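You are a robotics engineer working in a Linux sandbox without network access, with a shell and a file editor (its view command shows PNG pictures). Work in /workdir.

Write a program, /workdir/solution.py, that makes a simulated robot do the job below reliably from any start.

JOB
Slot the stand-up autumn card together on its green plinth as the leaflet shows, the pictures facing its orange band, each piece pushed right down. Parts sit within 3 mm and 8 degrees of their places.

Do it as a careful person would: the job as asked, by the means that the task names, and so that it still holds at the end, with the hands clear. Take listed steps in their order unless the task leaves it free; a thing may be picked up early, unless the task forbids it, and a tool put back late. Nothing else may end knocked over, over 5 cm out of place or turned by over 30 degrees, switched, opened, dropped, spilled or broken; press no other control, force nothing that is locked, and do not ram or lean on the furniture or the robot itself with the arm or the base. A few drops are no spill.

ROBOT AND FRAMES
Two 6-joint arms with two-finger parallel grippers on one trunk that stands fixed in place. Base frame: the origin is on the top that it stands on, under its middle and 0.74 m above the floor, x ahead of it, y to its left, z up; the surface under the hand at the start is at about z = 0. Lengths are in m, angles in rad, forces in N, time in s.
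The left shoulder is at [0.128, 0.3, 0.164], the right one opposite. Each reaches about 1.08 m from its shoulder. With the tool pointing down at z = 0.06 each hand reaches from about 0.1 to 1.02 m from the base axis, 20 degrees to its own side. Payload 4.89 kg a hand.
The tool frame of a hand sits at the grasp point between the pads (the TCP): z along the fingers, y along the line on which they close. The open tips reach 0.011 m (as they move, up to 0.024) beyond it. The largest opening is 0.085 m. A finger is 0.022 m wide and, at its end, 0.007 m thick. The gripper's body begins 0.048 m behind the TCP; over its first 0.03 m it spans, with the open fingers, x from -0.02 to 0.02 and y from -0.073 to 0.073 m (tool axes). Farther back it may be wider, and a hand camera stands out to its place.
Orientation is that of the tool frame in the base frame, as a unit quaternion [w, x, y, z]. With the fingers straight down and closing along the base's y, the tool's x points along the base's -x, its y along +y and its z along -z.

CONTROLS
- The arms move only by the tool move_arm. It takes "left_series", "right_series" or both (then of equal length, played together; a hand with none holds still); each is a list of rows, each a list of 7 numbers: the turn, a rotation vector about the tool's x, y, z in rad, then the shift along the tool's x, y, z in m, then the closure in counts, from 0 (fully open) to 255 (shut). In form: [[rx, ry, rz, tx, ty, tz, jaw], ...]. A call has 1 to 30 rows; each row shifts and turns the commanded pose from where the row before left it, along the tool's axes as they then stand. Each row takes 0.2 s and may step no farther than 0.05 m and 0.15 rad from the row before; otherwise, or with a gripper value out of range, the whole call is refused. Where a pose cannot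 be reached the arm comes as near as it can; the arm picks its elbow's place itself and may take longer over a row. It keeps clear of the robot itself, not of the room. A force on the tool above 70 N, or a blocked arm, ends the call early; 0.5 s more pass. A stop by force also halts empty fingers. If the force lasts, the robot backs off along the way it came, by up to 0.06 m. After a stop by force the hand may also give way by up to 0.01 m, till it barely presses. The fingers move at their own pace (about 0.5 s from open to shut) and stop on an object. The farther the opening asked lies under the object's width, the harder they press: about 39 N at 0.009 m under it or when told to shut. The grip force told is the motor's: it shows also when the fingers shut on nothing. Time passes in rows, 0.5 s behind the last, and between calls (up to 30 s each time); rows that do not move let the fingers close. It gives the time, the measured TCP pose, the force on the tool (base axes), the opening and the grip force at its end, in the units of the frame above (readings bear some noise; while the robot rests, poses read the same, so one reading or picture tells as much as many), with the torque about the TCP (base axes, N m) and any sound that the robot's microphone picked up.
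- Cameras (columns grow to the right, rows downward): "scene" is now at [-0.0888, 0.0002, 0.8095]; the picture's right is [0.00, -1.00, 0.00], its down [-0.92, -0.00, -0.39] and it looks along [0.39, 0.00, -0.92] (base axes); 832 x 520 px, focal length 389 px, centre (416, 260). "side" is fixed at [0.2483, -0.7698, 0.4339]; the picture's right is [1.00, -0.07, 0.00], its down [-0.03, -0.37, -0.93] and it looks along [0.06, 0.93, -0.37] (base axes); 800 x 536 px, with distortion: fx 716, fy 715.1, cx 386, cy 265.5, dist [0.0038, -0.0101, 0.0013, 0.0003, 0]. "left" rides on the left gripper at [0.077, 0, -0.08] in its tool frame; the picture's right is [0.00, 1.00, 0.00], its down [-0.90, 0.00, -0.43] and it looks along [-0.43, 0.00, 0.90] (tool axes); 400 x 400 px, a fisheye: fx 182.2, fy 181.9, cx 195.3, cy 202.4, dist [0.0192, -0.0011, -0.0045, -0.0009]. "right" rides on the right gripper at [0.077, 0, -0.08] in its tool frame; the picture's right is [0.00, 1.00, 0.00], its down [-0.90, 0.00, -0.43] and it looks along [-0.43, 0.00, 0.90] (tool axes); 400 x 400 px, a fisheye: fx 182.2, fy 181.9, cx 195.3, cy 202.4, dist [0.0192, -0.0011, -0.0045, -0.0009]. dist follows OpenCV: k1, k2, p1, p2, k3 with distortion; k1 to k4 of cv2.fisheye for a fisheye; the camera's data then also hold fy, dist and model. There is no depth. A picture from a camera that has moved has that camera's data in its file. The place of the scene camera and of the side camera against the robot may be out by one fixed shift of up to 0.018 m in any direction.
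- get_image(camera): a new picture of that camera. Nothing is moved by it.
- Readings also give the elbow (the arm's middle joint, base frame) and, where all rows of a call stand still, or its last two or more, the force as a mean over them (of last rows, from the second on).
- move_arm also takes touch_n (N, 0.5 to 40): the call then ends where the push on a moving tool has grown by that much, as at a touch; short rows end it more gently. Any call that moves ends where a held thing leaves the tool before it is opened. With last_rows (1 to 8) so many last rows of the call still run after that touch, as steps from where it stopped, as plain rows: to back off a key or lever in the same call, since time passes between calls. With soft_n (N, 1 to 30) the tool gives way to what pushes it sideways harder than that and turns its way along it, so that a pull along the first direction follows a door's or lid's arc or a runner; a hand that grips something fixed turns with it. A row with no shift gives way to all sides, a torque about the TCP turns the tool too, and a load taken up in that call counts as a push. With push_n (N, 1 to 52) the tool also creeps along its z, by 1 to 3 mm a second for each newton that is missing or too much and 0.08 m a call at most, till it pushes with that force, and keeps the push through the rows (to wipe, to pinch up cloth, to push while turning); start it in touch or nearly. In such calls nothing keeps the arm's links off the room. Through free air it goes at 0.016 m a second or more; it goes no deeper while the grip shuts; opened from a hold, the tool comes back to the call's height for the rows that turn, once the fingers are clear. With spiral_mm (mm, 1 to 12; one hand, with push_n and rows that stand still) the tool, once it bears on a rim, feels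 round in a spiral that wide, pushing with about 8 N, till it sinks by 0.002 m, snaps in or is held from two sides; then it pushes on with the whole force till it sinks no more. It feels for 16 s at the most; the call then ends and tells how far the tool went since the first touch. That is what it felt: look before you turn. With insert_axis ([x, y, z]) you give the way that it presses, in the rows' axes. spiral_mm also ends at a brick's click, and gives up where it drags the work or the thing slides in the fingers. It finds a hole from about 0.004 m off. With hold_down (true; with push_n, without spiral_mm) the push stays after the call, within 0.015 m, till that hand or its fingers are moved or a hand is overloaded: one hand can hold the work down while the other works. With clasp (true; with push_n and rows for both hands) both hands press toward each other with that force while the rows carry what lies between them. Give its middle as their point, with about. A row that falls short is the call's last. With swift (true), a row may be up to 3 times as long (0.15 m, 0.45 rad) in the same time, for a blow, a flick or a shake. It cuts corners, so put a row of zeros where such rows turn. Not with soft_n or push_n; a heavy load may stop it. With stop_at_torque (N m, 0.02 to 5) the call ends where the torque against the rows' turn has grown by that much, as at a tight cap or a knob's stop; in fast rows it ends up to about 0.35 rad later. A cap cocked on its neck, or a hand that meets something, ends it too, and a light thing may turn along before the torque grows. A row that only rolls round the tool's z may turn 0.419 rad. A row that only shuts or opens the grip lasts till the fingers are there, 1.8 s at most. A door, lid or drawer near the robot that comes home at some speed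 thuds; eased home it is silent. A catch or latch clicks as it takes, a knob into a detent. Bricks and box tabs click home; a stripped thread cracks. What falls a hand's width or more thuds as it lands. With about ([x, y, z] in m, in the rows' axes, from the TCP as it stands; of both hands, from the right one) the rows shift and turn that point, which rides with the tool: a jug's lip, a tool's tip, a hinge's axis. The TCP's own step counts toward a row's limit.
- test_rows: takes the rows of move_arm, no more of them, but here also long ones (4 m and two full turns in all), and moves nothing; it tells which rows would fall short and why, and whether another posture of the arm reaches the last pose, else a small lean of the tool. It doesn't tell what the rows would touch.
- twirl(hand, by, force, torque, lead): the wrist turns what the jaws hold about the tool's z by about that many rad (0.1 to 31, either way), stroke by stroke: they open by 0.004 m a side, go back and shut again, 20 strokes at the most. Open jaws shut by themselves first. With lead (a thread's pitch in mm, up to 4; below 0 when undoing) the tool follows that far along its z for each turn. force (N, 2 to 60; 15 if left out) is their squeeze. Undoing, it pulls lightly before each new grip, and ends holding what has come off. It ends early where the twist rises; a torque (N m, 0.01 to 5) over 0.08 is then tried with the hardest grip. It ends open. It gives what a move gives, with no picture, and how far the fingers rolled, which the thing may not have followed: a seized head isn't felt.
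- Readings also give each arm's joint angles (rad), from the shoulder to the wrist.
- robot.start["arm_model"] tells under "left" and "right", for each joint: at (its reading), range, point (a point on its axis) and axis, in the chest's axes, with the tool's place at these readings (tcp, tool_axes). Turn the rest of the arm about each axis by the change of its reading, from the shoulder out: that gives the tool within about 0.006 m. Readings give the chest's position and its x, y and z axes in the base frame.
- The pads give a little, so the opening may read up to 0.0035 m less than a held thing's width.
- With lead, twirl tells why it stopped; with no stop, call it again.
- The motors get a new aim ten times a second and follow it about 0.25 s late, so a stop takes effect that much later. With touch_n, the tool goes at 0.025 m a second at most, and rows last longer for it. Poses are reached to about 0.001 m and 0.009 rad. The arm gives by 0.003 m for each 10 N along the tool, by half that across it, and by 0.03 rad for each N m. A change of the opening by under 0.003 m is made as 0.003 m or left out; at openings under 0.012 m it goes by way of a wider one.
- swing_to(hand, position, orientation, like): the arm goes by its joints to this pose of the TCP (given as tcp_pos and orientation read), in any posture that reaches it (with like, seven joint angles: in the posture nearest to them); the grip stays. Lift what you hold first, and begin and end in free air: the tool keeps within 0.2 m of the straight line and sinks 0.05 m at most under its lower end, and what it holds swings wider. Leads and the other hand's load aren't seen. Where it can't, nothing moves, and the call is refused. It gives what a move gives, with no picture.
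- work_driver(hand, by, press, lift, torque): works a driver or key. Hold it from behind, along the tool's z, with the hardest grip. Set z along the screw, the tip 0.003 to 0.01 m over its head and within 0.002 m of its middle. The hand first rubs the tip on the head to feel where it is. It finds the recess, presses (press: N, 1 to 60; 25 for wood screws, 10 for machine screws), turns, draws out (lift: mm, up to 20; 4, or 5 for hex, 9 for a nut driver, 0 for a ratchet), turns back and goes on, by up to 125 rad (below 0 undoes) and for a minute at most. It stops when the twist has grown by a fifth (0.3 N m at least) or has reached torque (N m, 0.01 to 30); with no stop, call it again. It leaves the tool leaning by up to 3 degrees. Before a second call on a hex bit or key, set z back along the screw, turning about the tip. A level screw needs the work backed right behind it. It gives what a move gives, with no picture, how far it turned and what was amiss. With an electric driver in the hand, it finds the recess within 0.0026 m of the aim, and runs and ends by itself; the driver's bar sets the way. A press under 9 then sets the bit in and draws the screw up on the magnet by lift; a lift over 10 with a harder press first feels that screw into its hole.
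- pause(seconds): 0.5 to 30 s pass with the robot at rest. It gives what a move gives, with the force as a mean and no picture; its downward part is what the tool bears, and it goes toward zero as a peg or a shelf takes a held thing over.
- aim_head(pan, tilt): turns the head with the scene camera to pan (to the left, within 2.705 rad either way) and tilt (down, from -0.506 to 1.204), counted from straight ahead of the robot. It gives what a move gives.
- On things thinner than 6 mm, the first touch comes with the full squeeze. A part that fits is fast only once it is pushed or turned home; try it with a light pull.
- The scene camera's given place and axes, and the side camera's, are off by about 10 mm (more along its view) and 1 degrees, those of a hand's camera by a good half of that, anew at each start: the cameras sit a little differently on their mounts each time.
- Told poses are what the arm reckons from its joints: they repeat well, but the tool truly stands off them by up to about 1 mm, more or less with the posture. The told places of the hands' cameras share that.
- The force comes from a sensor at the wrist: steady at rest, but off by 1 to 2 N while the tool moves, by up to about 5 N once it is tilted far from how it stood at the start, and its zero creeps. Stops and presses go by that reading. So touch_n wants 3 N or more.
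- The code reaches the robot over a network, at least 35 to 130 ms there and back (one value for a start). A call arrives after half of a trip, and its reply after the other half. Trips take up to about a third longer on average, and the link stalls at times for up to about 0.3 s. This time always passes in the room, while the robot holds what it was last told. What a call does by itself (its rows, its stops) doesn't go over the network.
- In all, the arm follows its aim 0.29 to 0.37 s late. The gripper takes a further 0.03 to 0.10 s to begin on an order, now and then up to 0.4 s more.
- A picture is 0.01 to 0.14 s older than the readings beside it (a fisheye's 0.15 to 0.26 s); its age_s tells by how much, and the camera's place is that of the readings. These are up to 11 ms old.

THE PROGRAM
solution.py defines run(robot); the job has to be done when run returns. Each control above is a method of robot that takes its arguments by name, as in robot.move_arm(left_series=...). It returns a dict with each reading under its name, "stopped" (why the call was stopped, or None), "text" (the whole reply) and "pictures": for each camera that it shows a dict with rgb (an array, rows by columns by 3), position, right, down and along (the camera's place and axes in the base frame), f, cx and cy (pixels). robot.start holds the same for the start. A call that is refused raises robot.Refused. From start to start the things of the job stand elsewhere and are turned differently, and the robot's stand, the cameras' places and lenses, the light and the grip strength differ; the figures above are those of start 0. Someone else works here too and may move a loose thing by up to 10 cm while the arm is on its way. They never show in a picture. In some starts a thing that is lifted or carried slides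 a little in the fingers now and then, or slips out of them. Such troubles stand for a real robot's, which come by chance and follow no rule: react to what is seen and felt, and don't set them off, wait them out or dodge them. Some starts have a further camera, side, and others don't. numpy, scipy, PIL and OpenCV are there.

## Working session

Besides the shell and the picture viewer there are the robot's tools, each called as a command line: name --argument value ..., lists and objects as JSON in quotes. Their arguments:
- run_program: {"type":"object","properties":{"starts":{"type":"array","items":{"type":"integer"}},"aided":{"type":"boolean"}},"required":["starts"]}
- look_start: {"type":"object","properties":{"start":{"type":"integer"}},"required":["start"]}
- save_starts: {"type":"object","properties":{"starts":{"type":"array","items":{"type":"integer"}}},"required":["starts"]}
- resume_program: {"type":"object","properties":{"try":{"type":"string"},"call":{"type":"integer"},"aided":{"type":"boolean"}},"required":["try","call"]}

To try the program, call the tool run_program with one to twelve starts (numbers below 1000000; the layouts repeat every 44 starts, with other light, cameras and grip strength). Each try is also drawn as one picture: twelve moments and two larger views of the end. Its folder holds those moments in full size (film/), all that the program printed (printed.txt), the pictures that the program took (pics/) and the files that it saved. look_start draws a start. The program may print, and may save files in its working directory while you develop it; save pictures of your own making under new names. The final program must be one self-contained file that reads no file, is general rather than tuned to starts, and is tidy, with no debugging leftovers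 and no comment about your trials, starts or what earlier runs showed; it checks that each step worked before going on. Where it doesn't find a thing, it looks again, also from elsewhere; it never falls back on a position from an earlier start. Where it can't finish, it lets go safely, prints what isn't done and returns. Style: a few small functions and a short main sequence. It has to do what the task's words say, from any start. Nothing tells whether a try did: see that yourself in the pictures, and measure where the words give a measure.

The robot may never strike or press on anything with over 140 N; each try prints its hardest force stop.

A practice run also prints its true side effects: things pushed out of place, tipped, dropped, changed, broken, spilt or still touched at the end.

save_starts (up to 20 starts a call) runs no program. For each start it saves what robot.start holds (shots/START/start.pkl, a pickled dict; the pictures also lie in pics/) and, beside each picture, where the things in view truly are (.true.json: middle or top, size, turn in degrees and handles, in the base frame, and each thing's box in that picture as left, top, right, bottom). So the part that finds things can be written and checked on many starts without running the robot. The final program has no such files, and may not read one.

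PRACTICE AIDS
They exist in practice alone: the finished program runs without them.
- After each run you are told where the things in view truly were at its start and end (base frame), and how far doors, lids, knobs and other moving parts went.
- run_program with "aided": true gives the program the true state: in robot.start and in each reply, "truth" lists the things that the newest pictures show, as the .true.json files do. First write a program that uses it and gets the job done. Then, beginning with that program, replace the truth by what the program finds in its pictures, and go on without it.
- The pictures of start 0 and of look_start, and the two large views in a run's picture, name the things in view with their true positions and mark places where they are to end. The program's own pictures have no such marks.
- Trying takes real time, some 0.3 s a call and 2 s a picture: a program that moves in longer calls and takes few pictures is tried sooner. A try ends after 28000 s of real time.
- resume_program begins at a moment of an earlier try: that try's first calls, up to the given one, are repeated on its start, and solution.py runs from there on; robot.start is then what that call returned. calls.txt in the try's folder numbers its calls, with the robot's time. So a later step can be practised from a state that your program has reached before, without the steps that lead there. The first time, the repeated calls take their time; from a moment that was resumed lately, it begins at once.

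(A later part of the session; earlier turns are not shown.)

```bash
cd /workdir/work; cat src/f_find.py src/f_loose.py
```

```text
# ---------------------------------------------------------------- finding the kit

SLANTS = (-0.54, -0.21, 0.21, 0.54)
SURVEY = (("right", -0.2), ("right", 0.0), ("left", 0.25), ("left", 0.55), ("left", 0.75), ("right", -0.45))


def visit(bench, arm, pose, *then):
    if bench.overdue:
        raise Trouble("the job has taken too long")
    travel(bench, arm, pose, *then)
    return look(arm)


def first_free(bench, arm, poses):
    return next((pose for pose in poses if is_free(bench, arm, pose)), None)


def overlap(a, pose_a, b, pose_b, margin=-0.03):
    """Whether two boards at these poses, each larger by the margin, would share ground."""
    boxes = [(tuple(pose[:2, 3]), tuple(board.size + margin), np.degrees(table_values(pose)[2]))
             for board, pose in ((a, pose_a), (b, pose_b))]
    return cv2.rotatedRectangleIntersection(*boxes)[0] != cv2.INTERSECT_NONE


def sightings(view, boards):
    """Where the view shows each board, as (merit, board, pose). A holder stays turned the way it was."""
    for board, (score, pose) in zip(boards, spot_boards(view, boards)):
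        if view.arm.calibrated:
            pose, share = refit(view, board, pose, NOTHING)
        else:
            pose, _, (share,) = fit_mount([view], board, pose, NOTHING, (4, 2, 1.5))
        if board.name != "plinth" and board.pose is not None and board.pose[:3, 0] @ pose[:3, 0] < 0:
            pose = pose @ frame(turn=np.pi * Z)
        yield score * share, board, pose


def find_boards(bench):
    """Looks over the table from above till the plinth and both holders are found."""
    seen = []
    for count, (side, y) in enumerate(SURVEY, 1):
        arm = bench.arms[side]
        pose = first_free(bench, arm, [view_pose([x, y, z], 0) for x in (0.25, 0.32) for z in (0.34, 0.39)])
        if pose is not None:
            seen += sightings(visit(bench, arm, pose), bench.boards)
        found = {}
        for merit, board, pose in sorted(seen, key=lambda sighting: -sighting[0]):
            if merit > 0.3 and board not in found and not any(overlap(board, pose, *other) for other in found.items()):
                found[board] = pose
        for board, pose in found.items():
            board.pose = pose
        if count >= 3 and len(found) == len(bench.boards):
            return
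    raise Trouble("the plinth and its two holders were not all found")


def calibrate(bench, arm, board):
    """Finds how the camera sits on the hand, from views of a board with the hand turned, if it is in reach."""
    poses = [view_pose(board.pose[:3, 3] + 0.23 * Z, yaw) for yaw in np.arange(12) * np.pi / 6]
    poses = sorted((pose for pose in poses if is_free(bench, arm, pose)), key=lambda pose: joints_for(arm.side, pose)[5])
    if arm.calibrated or len(poses) < 4:
        return
    shifts = np.array([[0, 0, 0], [0, 0.07, 0], [0.05, 0, -0.03], [0, -0.07, 0], [0, 0, 0]])
    poses = [first_free(bench, arm, [poses[round(k)] @ frame(shift * way) for way in (1, [1, -1, 1], 0)])
             for k, shift in zip(np.linspace(0, len(poses) - 1, 5), shifts)]
    views = [visit(bench, arm, pose, *poses) for pose in poses]
    pose, error, shares = fit_mount(views, board, board.pose, bench.standing(), (16, 10, 6, 3, 1.5, 1.5))
    note("  calibrated", arm.side, board.name, np.array(shares) * 100)
    if min(shares) < (0.7 if board is bench.plinth else 0.6):
        raise Trouble(f"the {arm.side} camera's views of the {board.name} do not agree")
    board.pose, arm.mount, arm.calibrated = pose, arm.mount @ error, True


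def views_round(bench, centre, slants, heights=(0.24, 0.28)):
    """Views of a point on the table from before, above and behind it, each from the lowest height that is free."""
    views, (x, y, yaw) = [], table_values(centre)
    arms = sorted((arm for arm in bench.arms.values() if arm.calibrated), key=lambda arm: y * MIRROR[arm.side][1])
    for slant in slants:
        poses = [view_pose(apply(on_table((x, y, yaw)), np.array([0, slant * z, z])), yaw + k * np.pi / 4)
                 for z in heights for k in (0, 4, 1, 3, 5, 7, 2, 6)]
        for arm in arms:
            pose = first_free(bench, arm, poses)
            if pose is not None:
                views.append(visit(bench, arm, pose))
                break
    if not views:
        raise Trouble("no hand can look at that spot")
    return views


def refit(view, board, pose, things):
    """Like fit_board, also from guesses along the board's slots."""
    best = fit_board(view, board, pose, things)
    for shift in (0, 0.015, -0.015, 0.03, -0.03):
        if best[1] < 0.8:
            best = max(best, fit_board(view, board, pose @ frame(shift * X), things, (12, 6, 3, 1.5)), key=lambda fit: fit[1])
    return best


def board_in(bench, view, board):
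    """Updates the board's pose from the view and returns it."""
    if board is not bench.table:
        pose, share = refit(view, board, board.pose, bench.standing())
        if share < (0.55 if board.searched else 0.4):
            raise Trouble(f"the {board.name} is not where it was")
        board.pose = pose
    return board.pose


def groove_places(board, piece, turn, step=0.002, margin=0.0):
    """The places, a step apart, at which the piece can stand in the board's slots, turned this way."""
    foot = piece.outline[piece.outline[:, 1] < 0.009, 0] * np.cos(turn)
    low, high = foot.min() - margin, foot.max() + margin
    return np.array([frame((x + shift, y, board.top - SLOT_DEPTH), turn * Z) for x, y, length in board.slots
                     for shift in np.arange(-length / 2 - low, length / 2 - high + 0.001, step)]).reshape(-1, 4, 4)


def locate(bench, piece, views, reach=0.006):
    """How far from its place the views (view, pose of its board) show the piece: shift along its foot, and lean."""
    steps = list(itertools.product(np.arange(-reach, reach + 1e-4, 0.0005), np.linspace(-0.07, 0.07, 15)))
    places = np.array([piece.place @ frame(x * X, lean * X) for x, lean in steps])
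    rim = piece.rim[piece.rim[:, 2] > piece.height - 0.001] if piece.name == "banner" else piece.rim
    scores = np.mean([rim_match(Sight(bench, view, piece, base), rim, places) for view, base in views], 0)
    return np.average(steps, 0, np.exp(2 * (scores - scores.max())))


def sort_out(bench, views):
    """Gives each missing piece the best free place in the grooves, from the views of each holder."""
    lost, finds = bench.missing, []
    for holder in views:
        sights, facings = [Sight(bench, view, None, base) for view, base in views[holder]], []
        for turn in (holder.facing,) if holder.searched else (0, np.pi):
            places = {piece: groove_places(holder, piece, turn) for piece in lost}
            scores = {piece: match(sights, piece, places[piece]) for piece in lost if len(places[piece])}
            facings.append((sum(score.max() for score in scores.values()), turn, places, scores))
        _, holder.facing, places, scores = max(facings, key=FIRST)
        finds += [(score, piece, holder, place) for piece in scores for score, place in zip(scores[piece], places[piece])]
    for holder in views:
        holder.searched = True
    for score, piece, holder, place in sorted(finds, key=lambda find: -find[0]):
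        if piece.board is None and score > 5 and gap(carry_balls(holder.pose @ place, piece.balls), bench.standing()) > 0:
            piece.board, piece.place = holder, place
    for piece in lost:
        if piece.board:
            piece.place = piece.place @ frame(locate(bench, piece, views[piece.board])[0] * X)


def search_holders(bench):
    """Finds the missing pieces that stand in the holders."""
    views = {}
    for holder in bench.holders:
        views[holder] = [(view, board_in(bench, view, holder)) for view in views_round(bench, holder.pose, SLANTS)]
    sort_out(bench, views)
    for piece in bench.missing:
        piece.lost = bench.plinth.pose


def check_card(bench):
    """Counts a piece as lost unless it is seen standing right down at its place."""
    pieces = [piece for piece in bench.pieces if piece.fitted]
    if pieces:
        views = views_round(bench, bench.plinth.pose, (-0.6, -0.3, 0.1, 0.45), (0.26, 0.3))
        views = [(view, board_in(bench, view, bench.plinth)) for view in views]
        for piece in pieces:
            sights = [Sight(bench, view, piece, base) for view, base in views]
            scores = [match(sights, piece, np.array([piece.goal @ frame((0, y, up), lean * X) for y in (-0.001, 0, 0.001)
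                                                     for lean in np.linspace(-0.07, 0.07, 9)])).max() for up in (0, 0.005, 0.01)]
            note("  check", piece.name, np.array(scores))



# ---------------------------------------------------------------- finding a piece that fell

VOXEL = 0.002
RANDOM = np.random.default_rng(0)


def hints(view, piece):
    """For each pixel, how likely it lies on the piece's face, going by its colour, and how likely on its rim."""
    tint = -np.diff(cv2.GaussianBlur(view.shade, (0, 0), 0.7))
    bins = tuple(np.moveaxis(np.clip(np.round(tint / 0.025 + 30), 0, 99).astype(int), 2, 0))
    counts = np.zeros((100, 100))
    np.add.at(counts, bins, view.depths(NOTHING) > 1)
    common = gaussian_filter(counts / counts.sum(), 1)[bins] / 0.025 ** 2
    own = sum(np.exp(-0.5 * (norm(tint - mean) / width) ** 2) / (4 * np.pi * width ** 2)
              for mean, width in ((piece.tints[0][:2], 0.18), (PLAIN[:2], 0.07))) * (view.shade[..., 1] > 4.3)
    face = own / (own + common + 0.05)
    ridge = np.tanh(cv2.morphologyEx(view.shade[..., 2], cv2.MORPH_TOPHAT, np.ones((5, 5))) / 0.15)
    face = np.maximum(cv2.morphologyEx(face, cv2.MORPH_OPEN, np.ones((3, 3))), face * ridge)
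    edge = np.tanh(norm(np.dstack(view.slopes)) / 0.15)
    return np.dstack([face, gaussian_filter(edge * cv2.dilate(face, np.ones((5, 5))), 0.7)]).astype(np.float32)


class Evidence:
    """What some views show of a piece that is neither in a hand nor at a known place."""

    def __init__(self, bench, piece, views):
        self.bench, self.piece = bench, piece
        self.sights, self.maps = [Sight(bench, view, piece) for view in views], [hints(view, piece) for view in views]

    def shared(self, points):
        """The hints that all views share at these rows of points."""
        logs = sum(np.log(0.1 + np.where(sight.view.sees(points, sight.depths)[..., None],
                                         sight.view.sample(sight.view.pixels(points), image).clip(0), 0.15))
                   for sight, image in zip(self.sights, self.maps))
        return np.exp(logs / len(self.sights)) - 0.1

    def merit(self, poses):
        """How well poses match. It counts for one if the piece stands as it was held, or on the ground, or in a slot."""
        piece, upright = self.piece, np.exp((poses[:, 2, 2] - 1) / 0.002)
        face, rim = (self.shared(apply(poses, points)) for points in (few(piece.face, 30), few(piece.rim[:, :3], 50)))
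        sunk = (settled(self.bench, piece, poses) - poses)[:, 2, 3]
        afloat = np.minimum(np.abs(sunk), np.where(upright > 0.01, np.abs(sunk - SLOT_DEPTH), 1))
        return (match(self.sights, piece, poses) * (0.1 + 0.5 * face[..., 0].mean(1) + rim[..., 1].mean(1))
                * (1 - np.clip(40 * (afloat - 0.002), 0, 0.3)) * (1 + 0.2 * upright * (poses[:, :3, 0] @ piece.lost[:3, 0])))


class Space:
    """The room over the table round a point: for each voxel, the shared hints and its height over the ground."""

    def __init__(self, evidence, near, reach):
        bench, reach = evidence.bench, reach + np.ptp(evidence.piece.outline, axis=0).max() / 2
        self.corner, self.shape = np.array([*near[:2] - reach, -0.0125]), (int(2 * reach / VOXEL),) * 2 + (75,)
        points = (self.corner + VOXEL * np.moveaxis(np.indices(self.shape), 0, -1)).reshape(self.shape[0], -1, 3)
        shared = evidence.shared(points) * (points[..., :1] < bench.far_side + 0.04)
        values = np.dstack([shared, points[..., 2] - bench.ground(points)]).reshape(*self.shape, 3)
        self.values = np.pad(values[1:-1, 1:-1], ((1, 1), (1, 1), (0, 0), (0, 0))).astype(np.float32)

    def scorer(self, piece, blur):
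        """A quick measure of how well poses of the piece agree with the hints and rest on the ground."""
        values = gaussian_filter(self.values, (blur, blur, blur, 0)).reshape(-1, 3)

        def score(poses):
            face, rim = (values.take(np.ravel_multi_index(tuple(cells.astype(int).T), self.shape, "clip"), 0)
                         for points in (few(piece.face, 20), few(piece.rim[:, :3], 40))
                         for cells in [apply(moved(poses, -self.corner), points) / VOXEL + 0.5])
            afloat = np.maximum(np.abs(rim[..., 2].min(0)) - 0.003, 0)
            return 0.5 * face[..., 0].mean(0) + rim[..., 1].mean(0) - 20 * afloat
        return score

    def spots(self, count):
        """Random points on the table, the more of them where the hints are stronger."""
        weight = gaussian_filter(self.values[..., 7:30, 0], 2).max(2) ** 2 + 1e-9
        cells = np.unravel_index(RANDOM.choice(weight.size, count, p=(weight / weight.sum()).ravel()), weight.shape)
        return self.corner + VOXEL * np.c_[cells[0], cells[1], np.zeros(count)]


def settled(bench, piece, poses):
    """The poses raised or lowered till the piece rests on the ground."""
    rim, poses = apply(poses, few(piece.rim[:, :3], 30)), poses.copy()
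    poses[:, 2, 3] += (bench.ground(rim) - rim[..., 2]).max(1) + np.abs(poses[:, 2, 1]) * THICK / 2
    return poses


def scattered(bench, piece, spots):
    """Random ways for a piece to come to rest at these spots: upright, on edge, leaning or nearly flat."""
    kind, spin, yaw = RANDOM.random((3, len(spots)))
    tilt = np.select([kind < 0.3, kind < 0.4], [0, RANDOM.uniform(-1.5, 1.5, len(spots))],
                     RANDOM.normal(RANDOM.choice([-np.pi / 2, np.pi / 2], len(spots)), 0.25))
    turns = Rotation.from_euler("yxz", np.c_[2 * np.pi * spin * (kind > 0.15), tilt, 2 * np.pi * yaw])
    return settled(bench, piece, frames(spots, turns) @ frame(-piece.centre))


def nudged(piece, poses, moves):
    """The poses shifted and turned about the piece's centre; turns are given by how far they move its rim."""
    x, _, z = 1.5 * piece.rim[:, :3].std(0)
    steps = frames(moves[:, :3], Rotation.from_rotvec(moves[:, 3:] / [z, np.hypot(x, z), x]))
    return poses @ frame(piece.centre) @ steps @ frame(-piece.centre)


def best_of(piece, poses, scores, count):
    """The best poses, where those that crowd at one spot count for less."""
    poses, rank = poses[np.argsort(-scores)], np.arange(len(poses))
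    spots = np.round(apply(poses, piece.centre[None])[:, 0] / 0.02) @ [1, 1000, 0]
    order, rivals = np.argsort(spots, kind="stable"), rank.copy()
    rivals[order] = rank - np.searchsorted(spots[order], spots[order])
    return poses[np.argsort((rivals + 1) * np.sqrt(rank - rivals + 1))[:count]]


def climb(score, piece, poses, rounds):
    """Improves poses by random trials, in rounds of (poses kept, trials for each, step). Returns the best first."""
    scores = score(poses)
    for keep, trials, step in rounds:
        poses = np.repeat(best_of(piece, poses, scores, keep), trials, 0)
        moves = RANDOM.normal(0, step, (len(poses), 6)) * (RANDOM.random((len(poses), 6)) < 0.6)
        moves[::trials] = 0
        poses = nudged(piece, poses, moves)
        scores = score(poses).reshape(-1, trials)
        poses, scores = poses[np.arange(len(scores)) * trials + scores.argmax(1)], scores.max(1)
    return best_of(piece, poses, scores, len(poses))


def distinct(piece, poses, count):
    """The first so many poses that differ from those before them."""
    marks, kept = apply(poses, few(piece.rim[:, :3], 6)), [0]
    for k in range(len(poses)):
        if len(kept) < count and norm(marks[kept] - marks[k]).mean(1).min() > 0.003:
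            kept.append(k)
    return poses[kept]


def polish(score, piece, pose, reach=0.005):
    """The best pose near this one, after its score."""
    best = differential_evolution(lambda moves: -score(nudged(piece, pose, moves.T)), [(-reach, reach)] * 6,
                                  x0=np.zeros(6), popsize=6, maxiter=35, tol=0.002, recombination=0.9, mutation=(0.4, 0.8),
                                  rng=RANDOM, vectorized=True, updating="deferred", polish=False)
    return -best.fun, nudged(piece, pose, best.x[None])[0]


def candidates(evidence, near, reach):
    """The poses round a point that the evidence bears out best."""
    bench, piece, space = evidence.bench, evidence.piece, Space(evidence, near, reach)
    poses = climb(space.scorer(piece, 1.2), piece, scattered(bench, piece, space.spots(150000)),
                  [(5000, 10, 0.004), (3000, 15, 0.003)])
    poses = distinct(piece, climb(space.scorer(piece, 0.5), piece, poses,
                                  [(2000, 15, 0.003), (1500, 20, 0.002), (1500, 20, 0.0015), (1500, 20, 0.001)]), 150)
    poses = np.vstack([poses, poses @ frame(2 * piece.centre * X, np.pi * Z), [bench.plinth.pose @ piece.goal]] +
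                      [board.pose @ groove_places(board, piece, turn) for board in bench.boards for turn in (0, np.pi)])
    poses = poses[norm(apply(poses, piece.centre[None])[:, 0, :2] - near[:2]) < 1.5 * reach]
    return climb(evidence.merit, piece, poses, [(100, 8, 0.0015), (50, 12, 0.0015), (25, 20, 0.001), (12, 25, 0.001)])


def sharp_look(bench, piece, near):
    """Looks round a point for the piece, then closely at the likeliest spot. Returns merit, pose and the views."""
    views = [view for yaw, slants in ((0, (-0.55, 0, 0.55)), (np.pi / 2, (-0.55, 0.55)))
             for view in views_round(bench, frame(near, yaw * Z), slants)]
    pose = candidates(Evidence(bench, piece, views), near, 0.15)[0]
    near, top = apply(pose, piece.centre), apply(pose, piece.rim[:, :3])[:, 2].max()
    views += [view for yaw in (0, np.pi / 2) for view in views_round(
        bench, frame(near, yaw * Z), (-0.5, 0.5), [z for z in (0.15, 0.19, 0.24, 0.28) if z > min(top, 0.13) + 0.115])]
    evidence = Evidence(bench, piece, views)
    finds = [polish(evidence.merit, piece, pose, 0.007) for pose in distinct(piece, candidates(evidence, near, 0.03), 3)]
    return *max(finds, key=FIRST), views


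def note_place(bench, piece, pose, views):
    """Notes where the piece is: at its goal, in a slot or groove, or loose on the table."""
    places = [(board, place) for board in bench.boards for turn in (0, np.pi) for place in groove_places(board, piece, turn)]
    for board, place in [(bench.plinth, piece.goal)] + sorted(places, key=lambda spot: distance(spot[0].pose @ spot[1], pose)):
        turn, shift = between(board.pose @ place, pose)
        if norm(shift) < 0.005 and norm(turn) < 0.15:
            piece.board, piece.place = board, place
            break
    else:
        piece.board, piece.place = bench.table, settled(bench, piece, pose[None])[0]
        if pose[2, 2] > 0.995:
            piece.place = settled(bench, piece, on_table(table_values(pose))[None])[0]
    if not piece.fitted and piece.place[2, 2] > 0.9999:
        piece.place = piece.place @ frame(locate(bench, piece, [(view, piece.board.pose) for view in views])[0] * X)


def find_fallen(bench, piece):
    """Searches for a piece round where it was last, and farther off unless it shows clearly there."""
    last, doubtful, finds = apply(piece.lost, piece.centre), 10 + 0.14 * len(piece.rim), []
    for near in last + 0.17 * np.array([0 * X, X, Y, -Y, -X]):
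        merit, pose, views = sharp_look(bench, piece, np.clip(near, [0.12, -0.7, 0], [0.42, 0.9, 0]))
        note("FOUND", piece.name, merit, len(piece.rim), pose[:3, 3] * 1e3, np.degrees(np.arccos(pose[2, 1:3])))
        if merit > doubtful and apply(pose, piece.centre)[0] < bench.far_side + 0.02:
            finds.append((merit, pose, views))
            if merit > 1.2 * doubtful:
                break
    if not finds:
        raise Trouble(f"the {piece.name} was not found")
    note_place(bench, piece, *max(finds, key=FIRST)[1:])
    note("  place", piece.board.name, piece.place[:3, 3] * 1e3)
```

```bash
cd /workdir/work; cat src/g_plan.py src/h_fit.py
```

```text
# ---------------------------------------------------------------- planning

LEANS = (0, 0.15, -0.15, 0.3, -0.3, 0.45, -0.45, 0.6, -0.6)
ROOMY, TIGHT = 0.005, -0.005
SPARE, SQUEEZE = 0.012, 0.006


def depth_of(piece):
    """How far below its top the fingertips take a piece."""
    return min(0.022, 0.47 * piece.height)


def top_grip(piece, flip, lean=0):
    return pointing_down((piece.height - depth_of(piece)) * Z, flip, lean) @ frame(-TIP * Z)


def grip_room(bench, arm, grip, ends, things):
    """Spare room of the arm as it lifts the piece from each of these poses."""
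    stances = [Stance(arm.side, moved(end @ grip, up * Z)) for end in ends for up in (0, 0.07, 0.14)]
    return room_for(bench, arm, stances, things)


def overreach(arm, poses):
    """How far the arm has to reach across the robot's middle."""
    return max(0, *(pose[1, 3] * MIRROR[arm.side][1] for pose in poses))


def best_grip(bench, piece, ends):
    """The easiest way to hold the piece by its top at all these poses: spare room, arm, and tool pose on the piece."""
    things, best = bench.standing(but=piece), (-np.inf, None, None)
    ways = itertools.product(LEANS, [arm for arm in bench.arms.values() if arm.calibrated], (0, np.pi))
    for lean, arm, flip in sorted(ways, key=lambda way: abs(way[0]) + 2 * overreach(way[1], ends)):
        room = grip_room(bench, arm, top_grip(piece, flip, lean), ends, things)
        if room > best[0] + 0.0005:
            best = (room, arm, top_grip(piece, flip, lean))
        if room >= ROOMY:
            break
    return best


def pair_up(bench):
    """Lets like pieces swap their goals where that leaves the hands more room."""
    for a, b in itertools.combinations([piece for piece in bench.pieces if piece.board in bench.holders], 2):
        if a.name == b.name:
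            straight, crossed = (min(best_grip(bench, piece, [piece.pose, bench.plinth.pose @ other.goal])[0]
                                     for piece, other in zip((a, b), order)) for order in ((a, b), (b, a)))
            if crossed > straight + 0.001:
                a.board, a.place, b.board, b.place = b.board, b.place, a.board, a.place


def tightest_step(bench, shift):
    """The least room that the hands would have for the remaining pieces with the plinth shifted."""
    trial, rooms = copy.copy(bench), [ROOMY]
    trial.boards, trial.pieces = copy.deepcopy((bench.boards, bench.pieces))
    trial.plinth.pose = moved(trial.plinth.pose, shift)
    pair_up(trial)
    for piece in trial.pieces:
        if not piece.fitted:
            start = [piece.pose] if piece.board in trial.holders else []
            rooms.append(best_grip(trial, piece, start + [trial.plinth.pose @ piece.goal])[0])
            piece.board, piece.place = trial.plinth, piece.goal
    return min(rooms)


def free_groove(bench, arm, piece, hold):
    """A holder and a free place in it where the arm can stand the piece so that it can be fitted from there."""
    things, goal = bench.standing(but=piece), bench.plinth.pose @ piece.goal
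    places = [(holder, place) for holder in bench.holders for turn in (0, np.pi)
              for place in groove_places(holder, piece, turn, 0.015, 0.01)]
    for holder, place in sorted(places, key=lambda spot: distance(spot[0].pose @ spot[1] @ hold, arm.pose)):
        pose = holder.pose @ place
        if (gap(carry_balls(pose, piece.balls), things) > 0.008 and grip_room(bench, arm, hold, [pose], things) > 0.002
                and best_grip(bench, piece, [pose, goal])[0] > 0):
            return holder, place
    return None


def pinches(piece):
    """Ways to take a lying piece by its edges, as (width, tool pose on the piece)."""
    xs = piece.rim[np.abs(piece.rim[:, 2] - 0.64 * piece.height) < 0.011, 0]
    spots = [(((xs.min() + xs.max()) / 2, 0, 0.64 * piece.height), X, np.ptp(xs))]
    if piece.name == "banner":
        spots = [((x, 0, piece.height / 2), Z, piece.height) for x in (-0.055, 0.055)]
    for (at, across, width), side, flip in itertools.product(spots, (Y, -Y), (1, -1)):
        if width + SPARE < WIDE:
            yield width, axes_frame(at, np.cross(flip * across, side), side) @ frame((THICK / 2 - tip_reach(width)) * Z)


def onward_grips(bench, arm, piece):
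    """The grips with which the arm can stand the piece at its place or in a groove, the most upright first."""
    things, goal = bench.standing(but=piece), bench.plinth.pose @ piece.goal
    for lean, flip in itertools.product(LEANS, (0, np.pi)):
        grip = top_grip(piece, flip, lean)
        if grip_room(bench, arm, grip, [goal], things) > 0 or free_groove(bench, arm, piece, grip):
            yield grip


def givers(bench, piece):
    """The arms whose partner could take the piece over and go on with it."""
    return [arm for arm in bench.arms.values() if any(True for _ in onward_grips(bench, bench.other(arm), piece))]


def best_pinch(bench, arms, piece, pose):
    """The roomiest way to pinch the piece at this pose: spare room, arm, width, and tool pose on the piece."""
    things, best = bench.standing(but=piece), (-np.inf, None, None, None)
    for width, grip in pinches(piece):
        tool = pose @ grip
        hand = carry_balls(tool @ frame(-0.002 * Z), hand_balls(width + SPARE))
        room = min(gap(hand, things), bench.clearance(hand), 0.01)
        if tool[2, 2] < -0.7 and room > best[0]:
            for arm in arms:
                stances = [Stance(arm.side, tool @ frame(-back * Z), width + SPARE) for back in (0.03, 0.08, 0.13)]
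                spare = min(room, room_for(bench, arm, stances, things)) - 0.005 * overreach(arm, [tool])
                best = max(best, (spare, arm, width, grip), key=FIRST)
    return best


def meeting(bench, giver):
    """Where in the air the pinched piece can be passed on: its pose there and the other hand's grip."""
    taker, inward, things = bench.other(giver), MIRROR[giver.side][1] * Y, bench.standing()
    pinching = carry_balls(giver.hold, hand_balls(giver.opening + SQUEEZE))
    for grip in onward_grips(bench, taker, giver.piece):
        for slope, yaw in itertools.product((0.8, 0.6, 1), (0, 0.4, -0.4)):
            up, ahead = np.cos(slope) * Z + np.sin(slope) * inward, np.cos(slope) * inward - np.sin(slope) * Z
            pose = frame((0.32, 0, 0.24), yaw * Z) @ axes_frame(0 * X, np.cross(ahead, up) * giver.hold[1, 2], up)
            stances = [Stance(arm.side, pose @ hold @ frame(-back * Z), WIDE)
                       for arm, hold in ((giver, giver.hold), (taker, grip)) for back in (0, 0.08)]
            if (min(stance.leeway(bench, things) for stance in stances) > 0.01
                    and gap(pinching, carry_balls(grip, hand_balls(AJAR))) > -0.003):
                return pose, grip
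    raise Trouble(f"the {giver.piece.name} cannot be passed to the {taker.side} hand")


def best_press(bench, points, things):
    """The roomiest way to run the shut fingertips over these points: spare room, arm, and tool pose at the first."""
    presses = []
    for arm, yaw in itertools.product(bench.arms.values(), np.arange(8) * np.pi / 4):
        poses = [pointing_down(point + TIP * Z, yaw) for point in points]
        stances = [Stance(arm.side, moved(pose, 0.025 * Z), SHUT) for pose in poses]
        room = min(gap(carry_balls(pose, hand_balls(SHUT)), things) for pose in poses)
        presses.append((min(room, room_for(bench, arm, stances, things)) - 0.005 * overreach(arm, poses), arm, poses[0]))
    return max(presses, key=FIRST)


def laid_flat(piece, pose, way):
    """The pose of a piece once it lies flat; one that stands on an edge falls the given way."""
    normal, centre = pose[:3, 1], apply(pose, piece.centre)
    tip = Rotation.align_vectors([Z], [normal * np.sign(normal @ (Z - 0.2 * way))])[0].as_rotvec()
    return frame(centre, tip) @ frame(-centre) @ pose


def best_drag(bench, arms, piece):
    """How to drag a loose piece to where it can be pinched: the arm, its pose on the piece, and the shift."""
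    things, centre, drags = bench.standing(but=piece), apply(piece.pose, piece.centre), []
    start = gap(carry_balls(piece.pose, piece.balls), things)
    for length, bearing in itertools.product((0.03, 0.055, 0.08), np.arange(16) * np.pi / 8):
        way = np.array([np.cos(bearing), np.sin(bearing), 0])
        shifts = np.outer(np.linspace(0, length, 5), way)
        path = settled(bench, piece, np.array([moved(laid_flat(piece, piece.pose, way), shift) for shift in shifts]))
        free = min(gap(carry_balls(moved(piece.pose, shift), piece.balls), things) for shift in shifts) - min(start, 0)
        if free > -0.003 and path[:, 2, 3].max() < path[0, 2, 3] + 0.003:
            room, arm, pose = best_press(bench, centre + shifts[::2], things)
            merit = 3 * min(room, 0) + max(best_pinch(bench, arms, piece, path[-1])[0], -0.03) - 0.02 * length
            merit += 0.1 * min(gap(carry_balls(path[-1], piece.balls), things), 0.06)
            if room > -0.012 and centre[0] + shifts[-1, 0] < bench.far_side:
                drags.append((merit, arm, pose, shifts[-1]))
    if not drags:
        raise Trouble(f"the {piece.name} lies hemmed in")
    return max(drags, key=FIRST)[1:]


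# ---------------------------------------------------------------- handling the pieces

def holds(arm):
    return arm.read("gripper_force") > 3 and 0.001 < arm.read("grip_width") - arm.opening < 0.009


def check_hold(arm):
    if not holds(arm):
        raise Trouble(f"the {arm.piece.name} is not in the {arm.side} hand")


def flattened(grip):
    """The tool's pose on a piece once the fingers have pressed it flat between them."""
    z = unit(grip[:3, 2] * [1, 0, 1])
    return axes_frame(grip[:3, 3] * [1, 0, 1], np.cross(np.sign(grip[1, 1]) * Y, z), z)


def rise(arm, by):
    arm.go(moved(arm.pose, by * Z), 0.02)


def take(bench, arm, piece, grip):
    """Takes a standing piece by its top and lifts it."""
    arm.opening = AJAR
    poses = [moved(piece.pose @ frame(y * Y) @ grip, z * Z) for z in (0.07, 0.1, 0.14) for y in (-0.05, 0.05, 0)]
    view = visit(bench, arm, next((pose for pose in poses if is_free(bench, arm, pose)), poses[-1]))
    board_in(bench, view, piece.board)
    score = match([Sight(bench, view, piece)], piece, piece.pose[None])[0]
    note("  shows", piece.name, score)
    if score < 3:
        piece.leave()
        raise Trouble(f"the {piece.name} is not where it was")
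    travel(bench, arm, piece.pose @ frame((depth_of(piece) + 0.012) * Z) @ grip, piece.pose @ grip)
    if arm.feel(piece.pose @ grip, stride=0.004):
        piece.leave()
        raise Trouble(f"the fingers met something on their way to the {piece.name}")
    arm.grip(SHUT)
    arm.piece, arm.hold = piece, flattened(np.linalg.inv(piece.pose) @ arm.pose)
    piece.leave()
    check_hold(arm)
    rise(arm, 0.04)
    check_hold(arm)


def hover(bench, arm, board, place, entry):
    """Brings the held piece over its place, and looks where the board now is."""
    for _ in range(3):
        before = board.pose
        goal = before @ place @ arm.hold
        view = visit(bench, arm, moved(goal, (entry + 0.03 - place[2, 3]) * Z), goal)
        check_hold(arm)
        if distance(before, board_in(bench, view, board)) < 0.008:
            break
    return view


def set_over(arm, goal, height):
    for _ in range(2):
        arm.go(moved(goal @ arm.hold, height * Z), 0.01)


def lower(arm, goal, height=-0.006, force=6):
    """Lowers the held piece toward this height over the goal till it touches. Returns the height reached."""
    arm.feel(moved(goal @ arm.hold, height * Z), force)
    check_hold(arm)
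    note("  lower", arm.piece.name, (arm.pose[2, 3] - (goal @ arm.hold)[2, 3]) * 1e3)
    return arm.pose[2, 3] - (goal @ arm.hold)[2, 3]


def rub(arm, goal, height, axis=1):
    """Rubs the held piece to and fro on what stopped it at this height, so that it finds its slot."""
    pressed = moved(goal @ arm.hold, (height - 0.0025) * Z)
    arm.play([moved(pressed, goal[:3, axis] * 0.002 * np.sin(turn)) for turn in np.linspace(0, 2 * np.pi, 17)])


def sag(arm, spot, height):
    """How far the held piece has slid down in the fingers, felt by setting its foot on a spot of known height."""
    set_over(arm, spot, height + 0.012)
    slid = lower(arm, spot, height - 0.006, 4) - height
    rise(arm, 0.02)
    return slid


def slot_in(bench, arm, board, place):
    """Pushes the held piece right down into a slot or groove. Returns whether it went in."""
    lead = board.top - place[2, 3]
    for shift in (0, 0, 0.002, -0.002):
        hover(bench, arm, board, place, board.top)
        goal = board.pose @ place @ frame(shift * X)
        set_over(arm, goal, lead + 0.012)
        first = last = lower(arm, goal)
        if first > 0.0015:
            rub(arm, goal, first)
            last = lower(arm, goal, force=10)
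        if abs(last) < 0.0015 or first - last > lead - 0.0015:
            return True
        rise(arm, lead + 0.012)
        arm.hold = moved(arm.hold, sag(arm, goal @ frame(0.006 * Y), lead) * Z)
    return False


def work_down(arm, goal, height, enough):
    """Lowers the held piece toward a height over the goal, rubbing where it sticks. Returns whether it got far enough."""
    reached = lower(arm, goal, height, 8)
    for axis in (0, 1, 0, 1):
        if reached > enough:
            rub(arm, goal, reached, axis)
            reached = lower(arm, goal, height, 12)
    return reached <= enough


def cross_lap(bench, arm, piece):
    """Slides the held piece down into the slots of those that it crosses. Returns whether it went home."""
    plinth, backdrop = bench.plinth, next(piece for piece in bench.pieces if piece.name == "backdrop")
    lead, meet = piece.entry - piece.goal[2, 3], piece.entry
    if piece.name == "tree":
        meet = 0.064
        hover(bench, arm, plinth, piece.goal, piece.entry)
        if abs(sag(arm, plinth.pose @ moved(piece.goal, 0.01 * Y - piece.goal[0, 3] / 8 * X), lead)) > 0.002:
            return False
    view = hover(bench, arm, plinth, piece.goal, piece.entry)
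    lean = locate(bench, backdrop, [(view, plinth.pose)], 0)[1]
    note("  lean", np.degrees(lean))
    goal, aim = plinth.pose @ piece.goal, plinth.pose @ moved(piece.goal, -lean * (meet - 0.009) * Y)
    caught = meet - piece.goal[2, 3] - 0.008
    set_over(arm, aim, lead + 0.012)
    if work_down(arm, aim, caught, caught + 0.002):
        arm.feel(moved(goal @ arm.hold, (caught - 0.002) * Z), 10, 0.001)
        if work_down(arm, goal, -0.006, 0.009):
            return True
    arm.go(moved(goal @ arm.hold, (lead + 0.02) * Z), 0.004)
    return False


def fit_in(bench, arm, piece):
    """Puts the held piece into its place on the plinth. Returns whether it went in."""
    if grip_room(bench, arm, arm.hold, [bench.plinth.pose @ piece.goal], bench.standing()) < TIGHT - 0.003:
        return False
    return slot_in(bench, arm, bench.plinth, piece.goal) if piece.goal[2, 3] == SEAT else cross_lap(bench, arm, piece)


def release(arm, board, place):
    piece = arm.piece
    arm.piece, piece.board, piece.place = None, board, place
    arm.grip(AJAR)
    rise(arm, depth_of(piece) + 0.015)


def stow(bench, arm):
    """Stands the held piece in a groove, if one is free, and looks where it is, so that it can be taken anew."""
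    piece, spot = arm.piece, free_groove(bench, arm, arm.piece, arm.hold)
    if spot and slot_in(bench, arm, *spot):
        release(arm, *spot)
        views = [(view, board_in(bench, view, piece.board)) for view in views_round(bench, piece.pose, SLANTS)]
        piece.place = piece.place @ frame(locate(bench, piece, views, 0.012)[0] * X)


def pinch(bench, arm, piece, width, grip):
    """Takes a lying piece by its edges, with the fingertips sliding on the ground, and lifts it."""
    arm.opening, tool = width + SPARE, piece.pose @ grip
    travel(bench, arm, tool @ frame(-0.04 * Z), tool)
    how = {"push_n": 3} if arm.feel(tool @ frame(0.006 * Z), 4, 0.003) else {}
    note("  pinch depth", between(tool, arm.pose)[1] * 1e3)
    piece.leave()
    if between(tool, arm.pose)[1][2] < -0.003:
        raise Trouble(f"the fingers met something on their way to the {piece.name}")
    for arm.opening in (width + 0.004, width - SQUEEZE):
        arm.play([arm.pose] * 4, **how)
    note("  pinch", width * 1e3, arm.read("grip_width") * 1e3, arm.read("gripper_force"), arm.read("contact_force"))
    arm.piece, arm.hold = piece, grip
    check_hold(arm)
    arm.go(arm.pose @ frame(-0.05 * Z), 0.01)
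    check_hold(arm)


def hand_over(bench, giver):
    """Passes a pinched piece to the other hand, which takes it by its top."""
    piece, taker = giver.piece, bench.other(giver)
    pose, grip = meeting(bench, giver)
    taker.opening, before = AJAR, pose @ grip @ frame(-0.05 * Z)
    travel(bench, giver, pose @ giver.hold)
    go_round(bench, taker, before)
    look(giver)
    for hold in (moved(grip, shift * X) for shift in (0, 0.002, -0.002)):
        check_hold(giver)
        if not taker.feel(pose @ hold, stride=0.004):
            taker.grip(SHUT)
        note("  passed", taker.read("grip_width") * 1e3, taker.read("contact_force"), giver.read("contact_force"), between(pose @ hold, taker.pose)[1] * 1e3)
        if holds(taker):
            break
        taker.grip(AJAR)
        taker.go(before, 0.02)
    else:
        raise Trouble(f"the {taker.side} hand missed the {piece.name}")
    giver.piece, taker.piece, taker.hold = None, piece, hold
    giver.grip(giver.opening + SQUEEZE + SPARE)
    look(giver)
    giver.go(giver.pose @ frame(-0.07 * Z), 0.02)
    go_round(bench, giver, resting_pose(giver.side, BEARINGS[0]))
    stow(bench, taker)


def drag(bench, arm, pose, shift, force):
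    """Comes down with shut fingers on what is under this pose, and slides it along."""
    arm.opening = SHUT
    travel(bench, arm, moved(pose, 0.05 * Z), pose, moved(pose, shift))
    if arm.feel(moved(pose, -0.02 * Z), stride=0.003):
        arm.play(line_to(arm.pose, moved(arm.pose, shift), 0.002), push_n=force)
    rise(arm, 0.06)
    arm.grip(AJAR)


def slide_plinth(bench):
    """Draws the plinth away from the robot if the hands have no room to work at it. Returns whether it did."""
    plinth, best = bench.plinth, (tightest_step(bench, 0 * X), None)
    if best[0] > TIGHT:
        return False
    for length, way in itertools.product((0.04, 0.08, 0.12), unit(np.array([X, X + Y / 2, X - Y / 2]))):
        shift, there = length * way, moved(plinth.pose, length * way)
        if best[0] < 0.8 * ROOMY and there[0, 3] < 0.39 and not any(
                overlap(plinth, there, holder, holder.pose, 0.01) for holder in bench.holders):
            spots = plinth.pose[:3, 3] + plinth.top * Z + np.outer((0.055, 0.03, 0), way)
            room, arm, pose = max((best_press(bench, [spot, spot + shift], bench.standing()) for spot in spots), key=FIRST)
            best = max(best, (min(room, tightest_step(bench, shift)), arm, pose, shift), key=FIRST)
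    note("SLIDE", best[0] * 1e3, best[-1] is not None and best[-1] * 1e3)
    if best[1] is not None:
        drag(bench, *best[1:], 12)
        plinth.pose = moved(plinth.pose, best[-1])
    return best[1] is not None


def set_right(bench, piece):
    """Brings a piece that no grip can carry to its place into a better position, and looks for it anew if need be."""
    room, arm, grip = best_grip(bench, piece, [piece.pose])
    if room > TIGHT and free_groove(bench, arm, piece, grip):
        take(bench, arm, piece, grip)
        stow(bench, arm)
        return
    arms = givers(bench, piece)
    room, arm, width, grip = best_pinch(bench, arms, piece, piece.pose)
    note("PINCH", piece.name, room * 1e3, arm and arm.side)
    if room > -0.001:
        pinch(bench, arm, piece, width, grip)
    elif piece.board is bench.table:
        arm, pose, shift = best_drag(bench, arms, piece)
        note("DRAG", piece.name, arm.side, shift * 1e3)
        drag(bench, arm, pose, shift, 6)
        piece.place = moved(piece.place, shift)
        piece.leave()
        find_fallen(bench, piece)
    else:
        raise Trouble(f"no hand can bring the {piece.name} to its place")


def advance(bench, piece):
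    """Takes the next step that brings the piece toward its place on the plinth."""
    arm = next((arm for arm in bench.arms.values() if arm.piece), None)
    if arm is None:
        pair_up(bench)
        room, arm, grip = best_grip(bench, piece, [piece.pose, bench.plinth.pose @ piece.goal])
        note("PLAN", piece.name, arm.side, room * 1e3, np.arcsin(grip[0, 2]))
        if room > TIGHT:
            take(bench, arm, piece, grip)
        else:
            set_right(bench, piece)
    elif arm.opening != SHUT:
        hand_over(bench, arm)
    elif arm.piece is piece and fit_in(bench, arm, piece):
        release(arm, bench.plinth, piece.goal)
    else:
        stow(bench, arm)
```

```bash
cd /workdir/work; cat src/i_run.py; cat spy.py run2.py
```

```text
# ---------------------------------------------------------------- the job

def lift_clear(bench):
    """Notes a piece that has left its hand, and lifts the hands clear of the kit."""
    for arm in bench.arms.values():
        arm.reading = arm.robot.pause(seconds=0.5)
        if arm.piece and not holds(arm):
            arm.piece.lost, arm.piece = arm.pose @ np.linalg.inv(arm.hold), None
        if not arm.piece:
            arm.grip(max(arm.opening, AJAR))
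        for height in (0.3, 0.24, 0.18):
            pose = moved(arm.pose, (height - arm.pose[2, 3]) * Z)
            if height > arm.pose[2, 3] and arm.stance(pose).leeway(bench, NOTHING) > 0:
                arm.go(pose)


def take_stock(bench):
    """Finds the boards and every piece, and checks those that are on the plinth."""
    lift_clear(bench)
    find_boards(bench)
    for arm in bench.arms.values():
        calibrate(bench, arm, bench.plinth)
    if any(piece.lost is None for piece in bench.missing):
        search_holders(bench)
    for arm, holder in itertools.product(bench.arms.values(), bench.holders):
        calibrate(bench, arm, holder)
    check_card(bench)
    for piece in bench.missing:
        find_fallen(bench, piece)


def assemble(bench):
    """Fits the remaining pieces in the leaflet's order."""
    if slide_plinth(bench):
        take_stock(bench)
    for piece in bench.pieces:
        for _ in range(12):
            if not piece.fitted:
                advance(bench, piece)
        if not piece.fitted:
            raise Trouble(f"the {piece.name} did not go into its place")


def unfold(bench):
    """Draws both hands back from the leaflet and brings them to rest."""
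    for arm in bench.arms.values():
        rise(arm, 0.38 - arm.pose[2, 3])
        arm.go(moved(arm.pose, min(0, 0.45 - arm.pose[0, 3]) * X))
    for arm in bench.arms.values():
        go_round(bench, arm, resting_pose(arm.side, BEARINGS[0]))


def withdraw(bench):
    """Sets down what a hand still holds, and brings both hands to rest."""
    for arm in bench.arms.values():
        if arm.piece:
            arm.feel(moved(arm.pose, -arm.pose[2, 3] * Z), stride=0.004)
            arm.piece = None
            arm.grip(arm.opening + AJAR)
    lift_clear(bench)
    for arm in sorted(bench.arms.values(), key=lambda arm: -overreach(arm, [arm.pose])):
        if arm.pose[2, 3] < 0.35:
            travel(bench, arm, resting_pose(arm.side, BEARINGS[0]))


def attempt(robot, step, bench):
    """Runs a step. Returns whether it worked."""
    try:
        step(bench)
    except (Trouble, robot.Refused) as trouble:
        print(trouble)
        note("TROUBLE", G["n"], trouble)
        return False
    return True


def run(robot):
    bench = Bench(robot)
    attempt(robot, unfold, bench)
    while not bench.overdue:
        if attempt(robot, take_stock, bench):
            if all(piece.fitted for piece in bench.pieces):
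                break
            attempt(robot, assemble, bench)
    attempt(robot, withdraw, bench)
    left = [piece.name for piece in bench.pieces if not piece.fitted]
    print(f"Not fitted: {', '.join(left)}." if left else "The card stands on its plinth.")
import pickle, traceback
LOG=[]; OUT=open('notes.txt','w'); G={}
def fmt(a):
    if isinstance(a,(float,np.floating)): return '%.2f'%a
    if isinstance(a,np.ndarray): return np.array2string(a,precision=1,suppress_small=True)
    return str(a)
def note(*a): print('%6.1f'%G['clock'],*map(fmt,a),file=OUT,flush=True)
KEY={'plinth':'plinth','small holder':'small slotted','large holder':'large slotted'}
def wrap(a,m=360): return (a+m/2)%m-m/2
def compare(truth):
    b=G['bench']; out=[]
    for bd in b.boards:
        for t in truth:
            if KEY[bd.name] in t['name']:
                now=(*t['centre'][:2],t['yaw']); old=G.setdefault(bd.name,now); G[bd.name]=now
                if max(abs(now[0]-old[0]),abs(now[1]-old[1]))>0.0015 or abs(wrap(now[2]-old[2]))>1.5: out.append('MOVED %s %s -> %s'%(bd.name,old,now))
    for p in b.pieces:
        arm=[a for a in b.arms.values() if a.piece is p]
        if arm: pose=arm[0].pose@np.linalg.inv(arm[0].hold)
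        elif p.board and p.board.pose is not None: pose=p.pose
        else: continue
        c=np.insert((p.outline.min(0)+p.outline.max(0))/2,1,0)
        ts=[(np.linalg.norm(d),d,t) for t in truth if p.name in t['name'] and t['size'][1]<0.005 for d in [apply(np.linalg.inv(pose),t['centre'])-c]]
        if not ts: continue
        n,d,t=min(ts,key=lambda x:x[0]); dy=wrap(t['yaw']-np.degrees(table_values(pose)[2]))
        if n>0.05 and p.name in('acorn','tree') and not arm: continue
        key=(bool(arm),tuple(np.round(d/0.002)),round(dy/2),t['tilt']//2)
        if (arm or n>0.0035 or abs(dy)>2 or t['tilt']>4 or (p.board is b.plinth and p.height>0.09)) and (arm or G.get(p)!=key): G[p]=key; out.append('%s %s d=%s yaw%+.0f tilt%s z%s'%('HELD' if arm else 'OFF',p.name,fmt(d*1e3),dy,t['tilt'],t['foot_top_z']))
    for o in out: note(o)
class Spy:
    def __init__(s,robot): s.r=robot; s.start=robot.start; s.Refused=robot.Refused; G['clock']=0; G['n']=0
    def __getattr__(s,k):
        def call(**kw):
            r=getattr(s.r,k)(**kw); G['n']+=1; G['clock']=r.get('clock',G['clock'])
            if r.get('stopped') and 'as was asked' not in r['stopped']: note('STOP',G['n'],r['stopped'])
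            if 'microphone' in r['text'] or r.get('sound'): note('SOUND',G['n'],r.get('sound') or r['text'][-150:])
            if k=='get_image':
                a=G['bench'].arms.get(kw['camera'])
                if a: LOG.append(dict(n=G['n'],side=a.side,picture=r['pictures'][a.side],reading={k:v for k,v in a.reading.items() if k not in('pictures','truth')},truth=r.get('truth'),opening=a.opening,mount=a.mount,
                    piece=a.piece and G['bench'].pieces.index(a.piece),hold=a.hold,boards=[(b.pose,b.searched) for b in G['bench'].boards],pieces=[(p.board and (G['bench'].boards+[G['bench'].table]).index(p.board),p.place) for p in G['bench'].pieces]))
                if r.get('truth'): compare(r['truth'])
            return r
        return call
_board_in=board_in
def board_in(bench,view,board):
    old=board.pose
    if board is bench.table: return old
    try: return _board_in(bench,view,board)
    finally: note('  see',G['n'],board.name,fit_board(view,board,board.pose,bench.standing(),(1.5,))[1],np.array(table_values(np.linalg.inv(old)@board.pose))*[1e3,1e3,57.3])
def restore(robot,run,n):
    L=pickle.load(open(f'/workdir/runs/{run}/log.pkl','rb')); e=[l for l in L if l['n']<=n][-1]
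    robot=Spy(robot); G['bench']=b=Bench(robot); G['n']=n; r=robot.pause(seconds=0.5)
    for a in b.arms.values():
        a.reading=r; l=[l for l in L if l['side']==a.side][-1]; a.mount=l['mount']; a.calibrated=not np.allclose(a.mount,np.eye(4))
        w=float(a.read('grip_width')); a.opening=WIDE if w>0.06 else AJAR if w>0.015 else SHUT
    for bd,(p,s) in zip(b.boards,e['boards']): bd.pose,bd.searched=p,s
    for p,(k,pl) in zip(b.pieces,e['pieces']):
        p.board,p.place=(None if k is None else (b.boards+[b.table])[k]),pl
        if k==0: p.place=p.goal
    if e['piece'] is not None: a=b.arms[e['side']]; a.piece,a.hold=b.pieces[e['piece']],e['hold']
    return robot,b,b.arms[e['side']]
_init=Bench.__init__
def init(self,robot): _init(self,robot); G['bench']=self
Bench.__init__=init
_run=run
def run(robot):
    robot=Spy(robot); LOG.clear()
    try: _run(robot); robot.get_image(camera='scene')
    except Exception: note(traceback.format_exc())
    note('END',G['n'],sum(p.fitted for p in G['bench'].pieces))
    pickle.dump(LOG,open('log.pkl','wb'))
```

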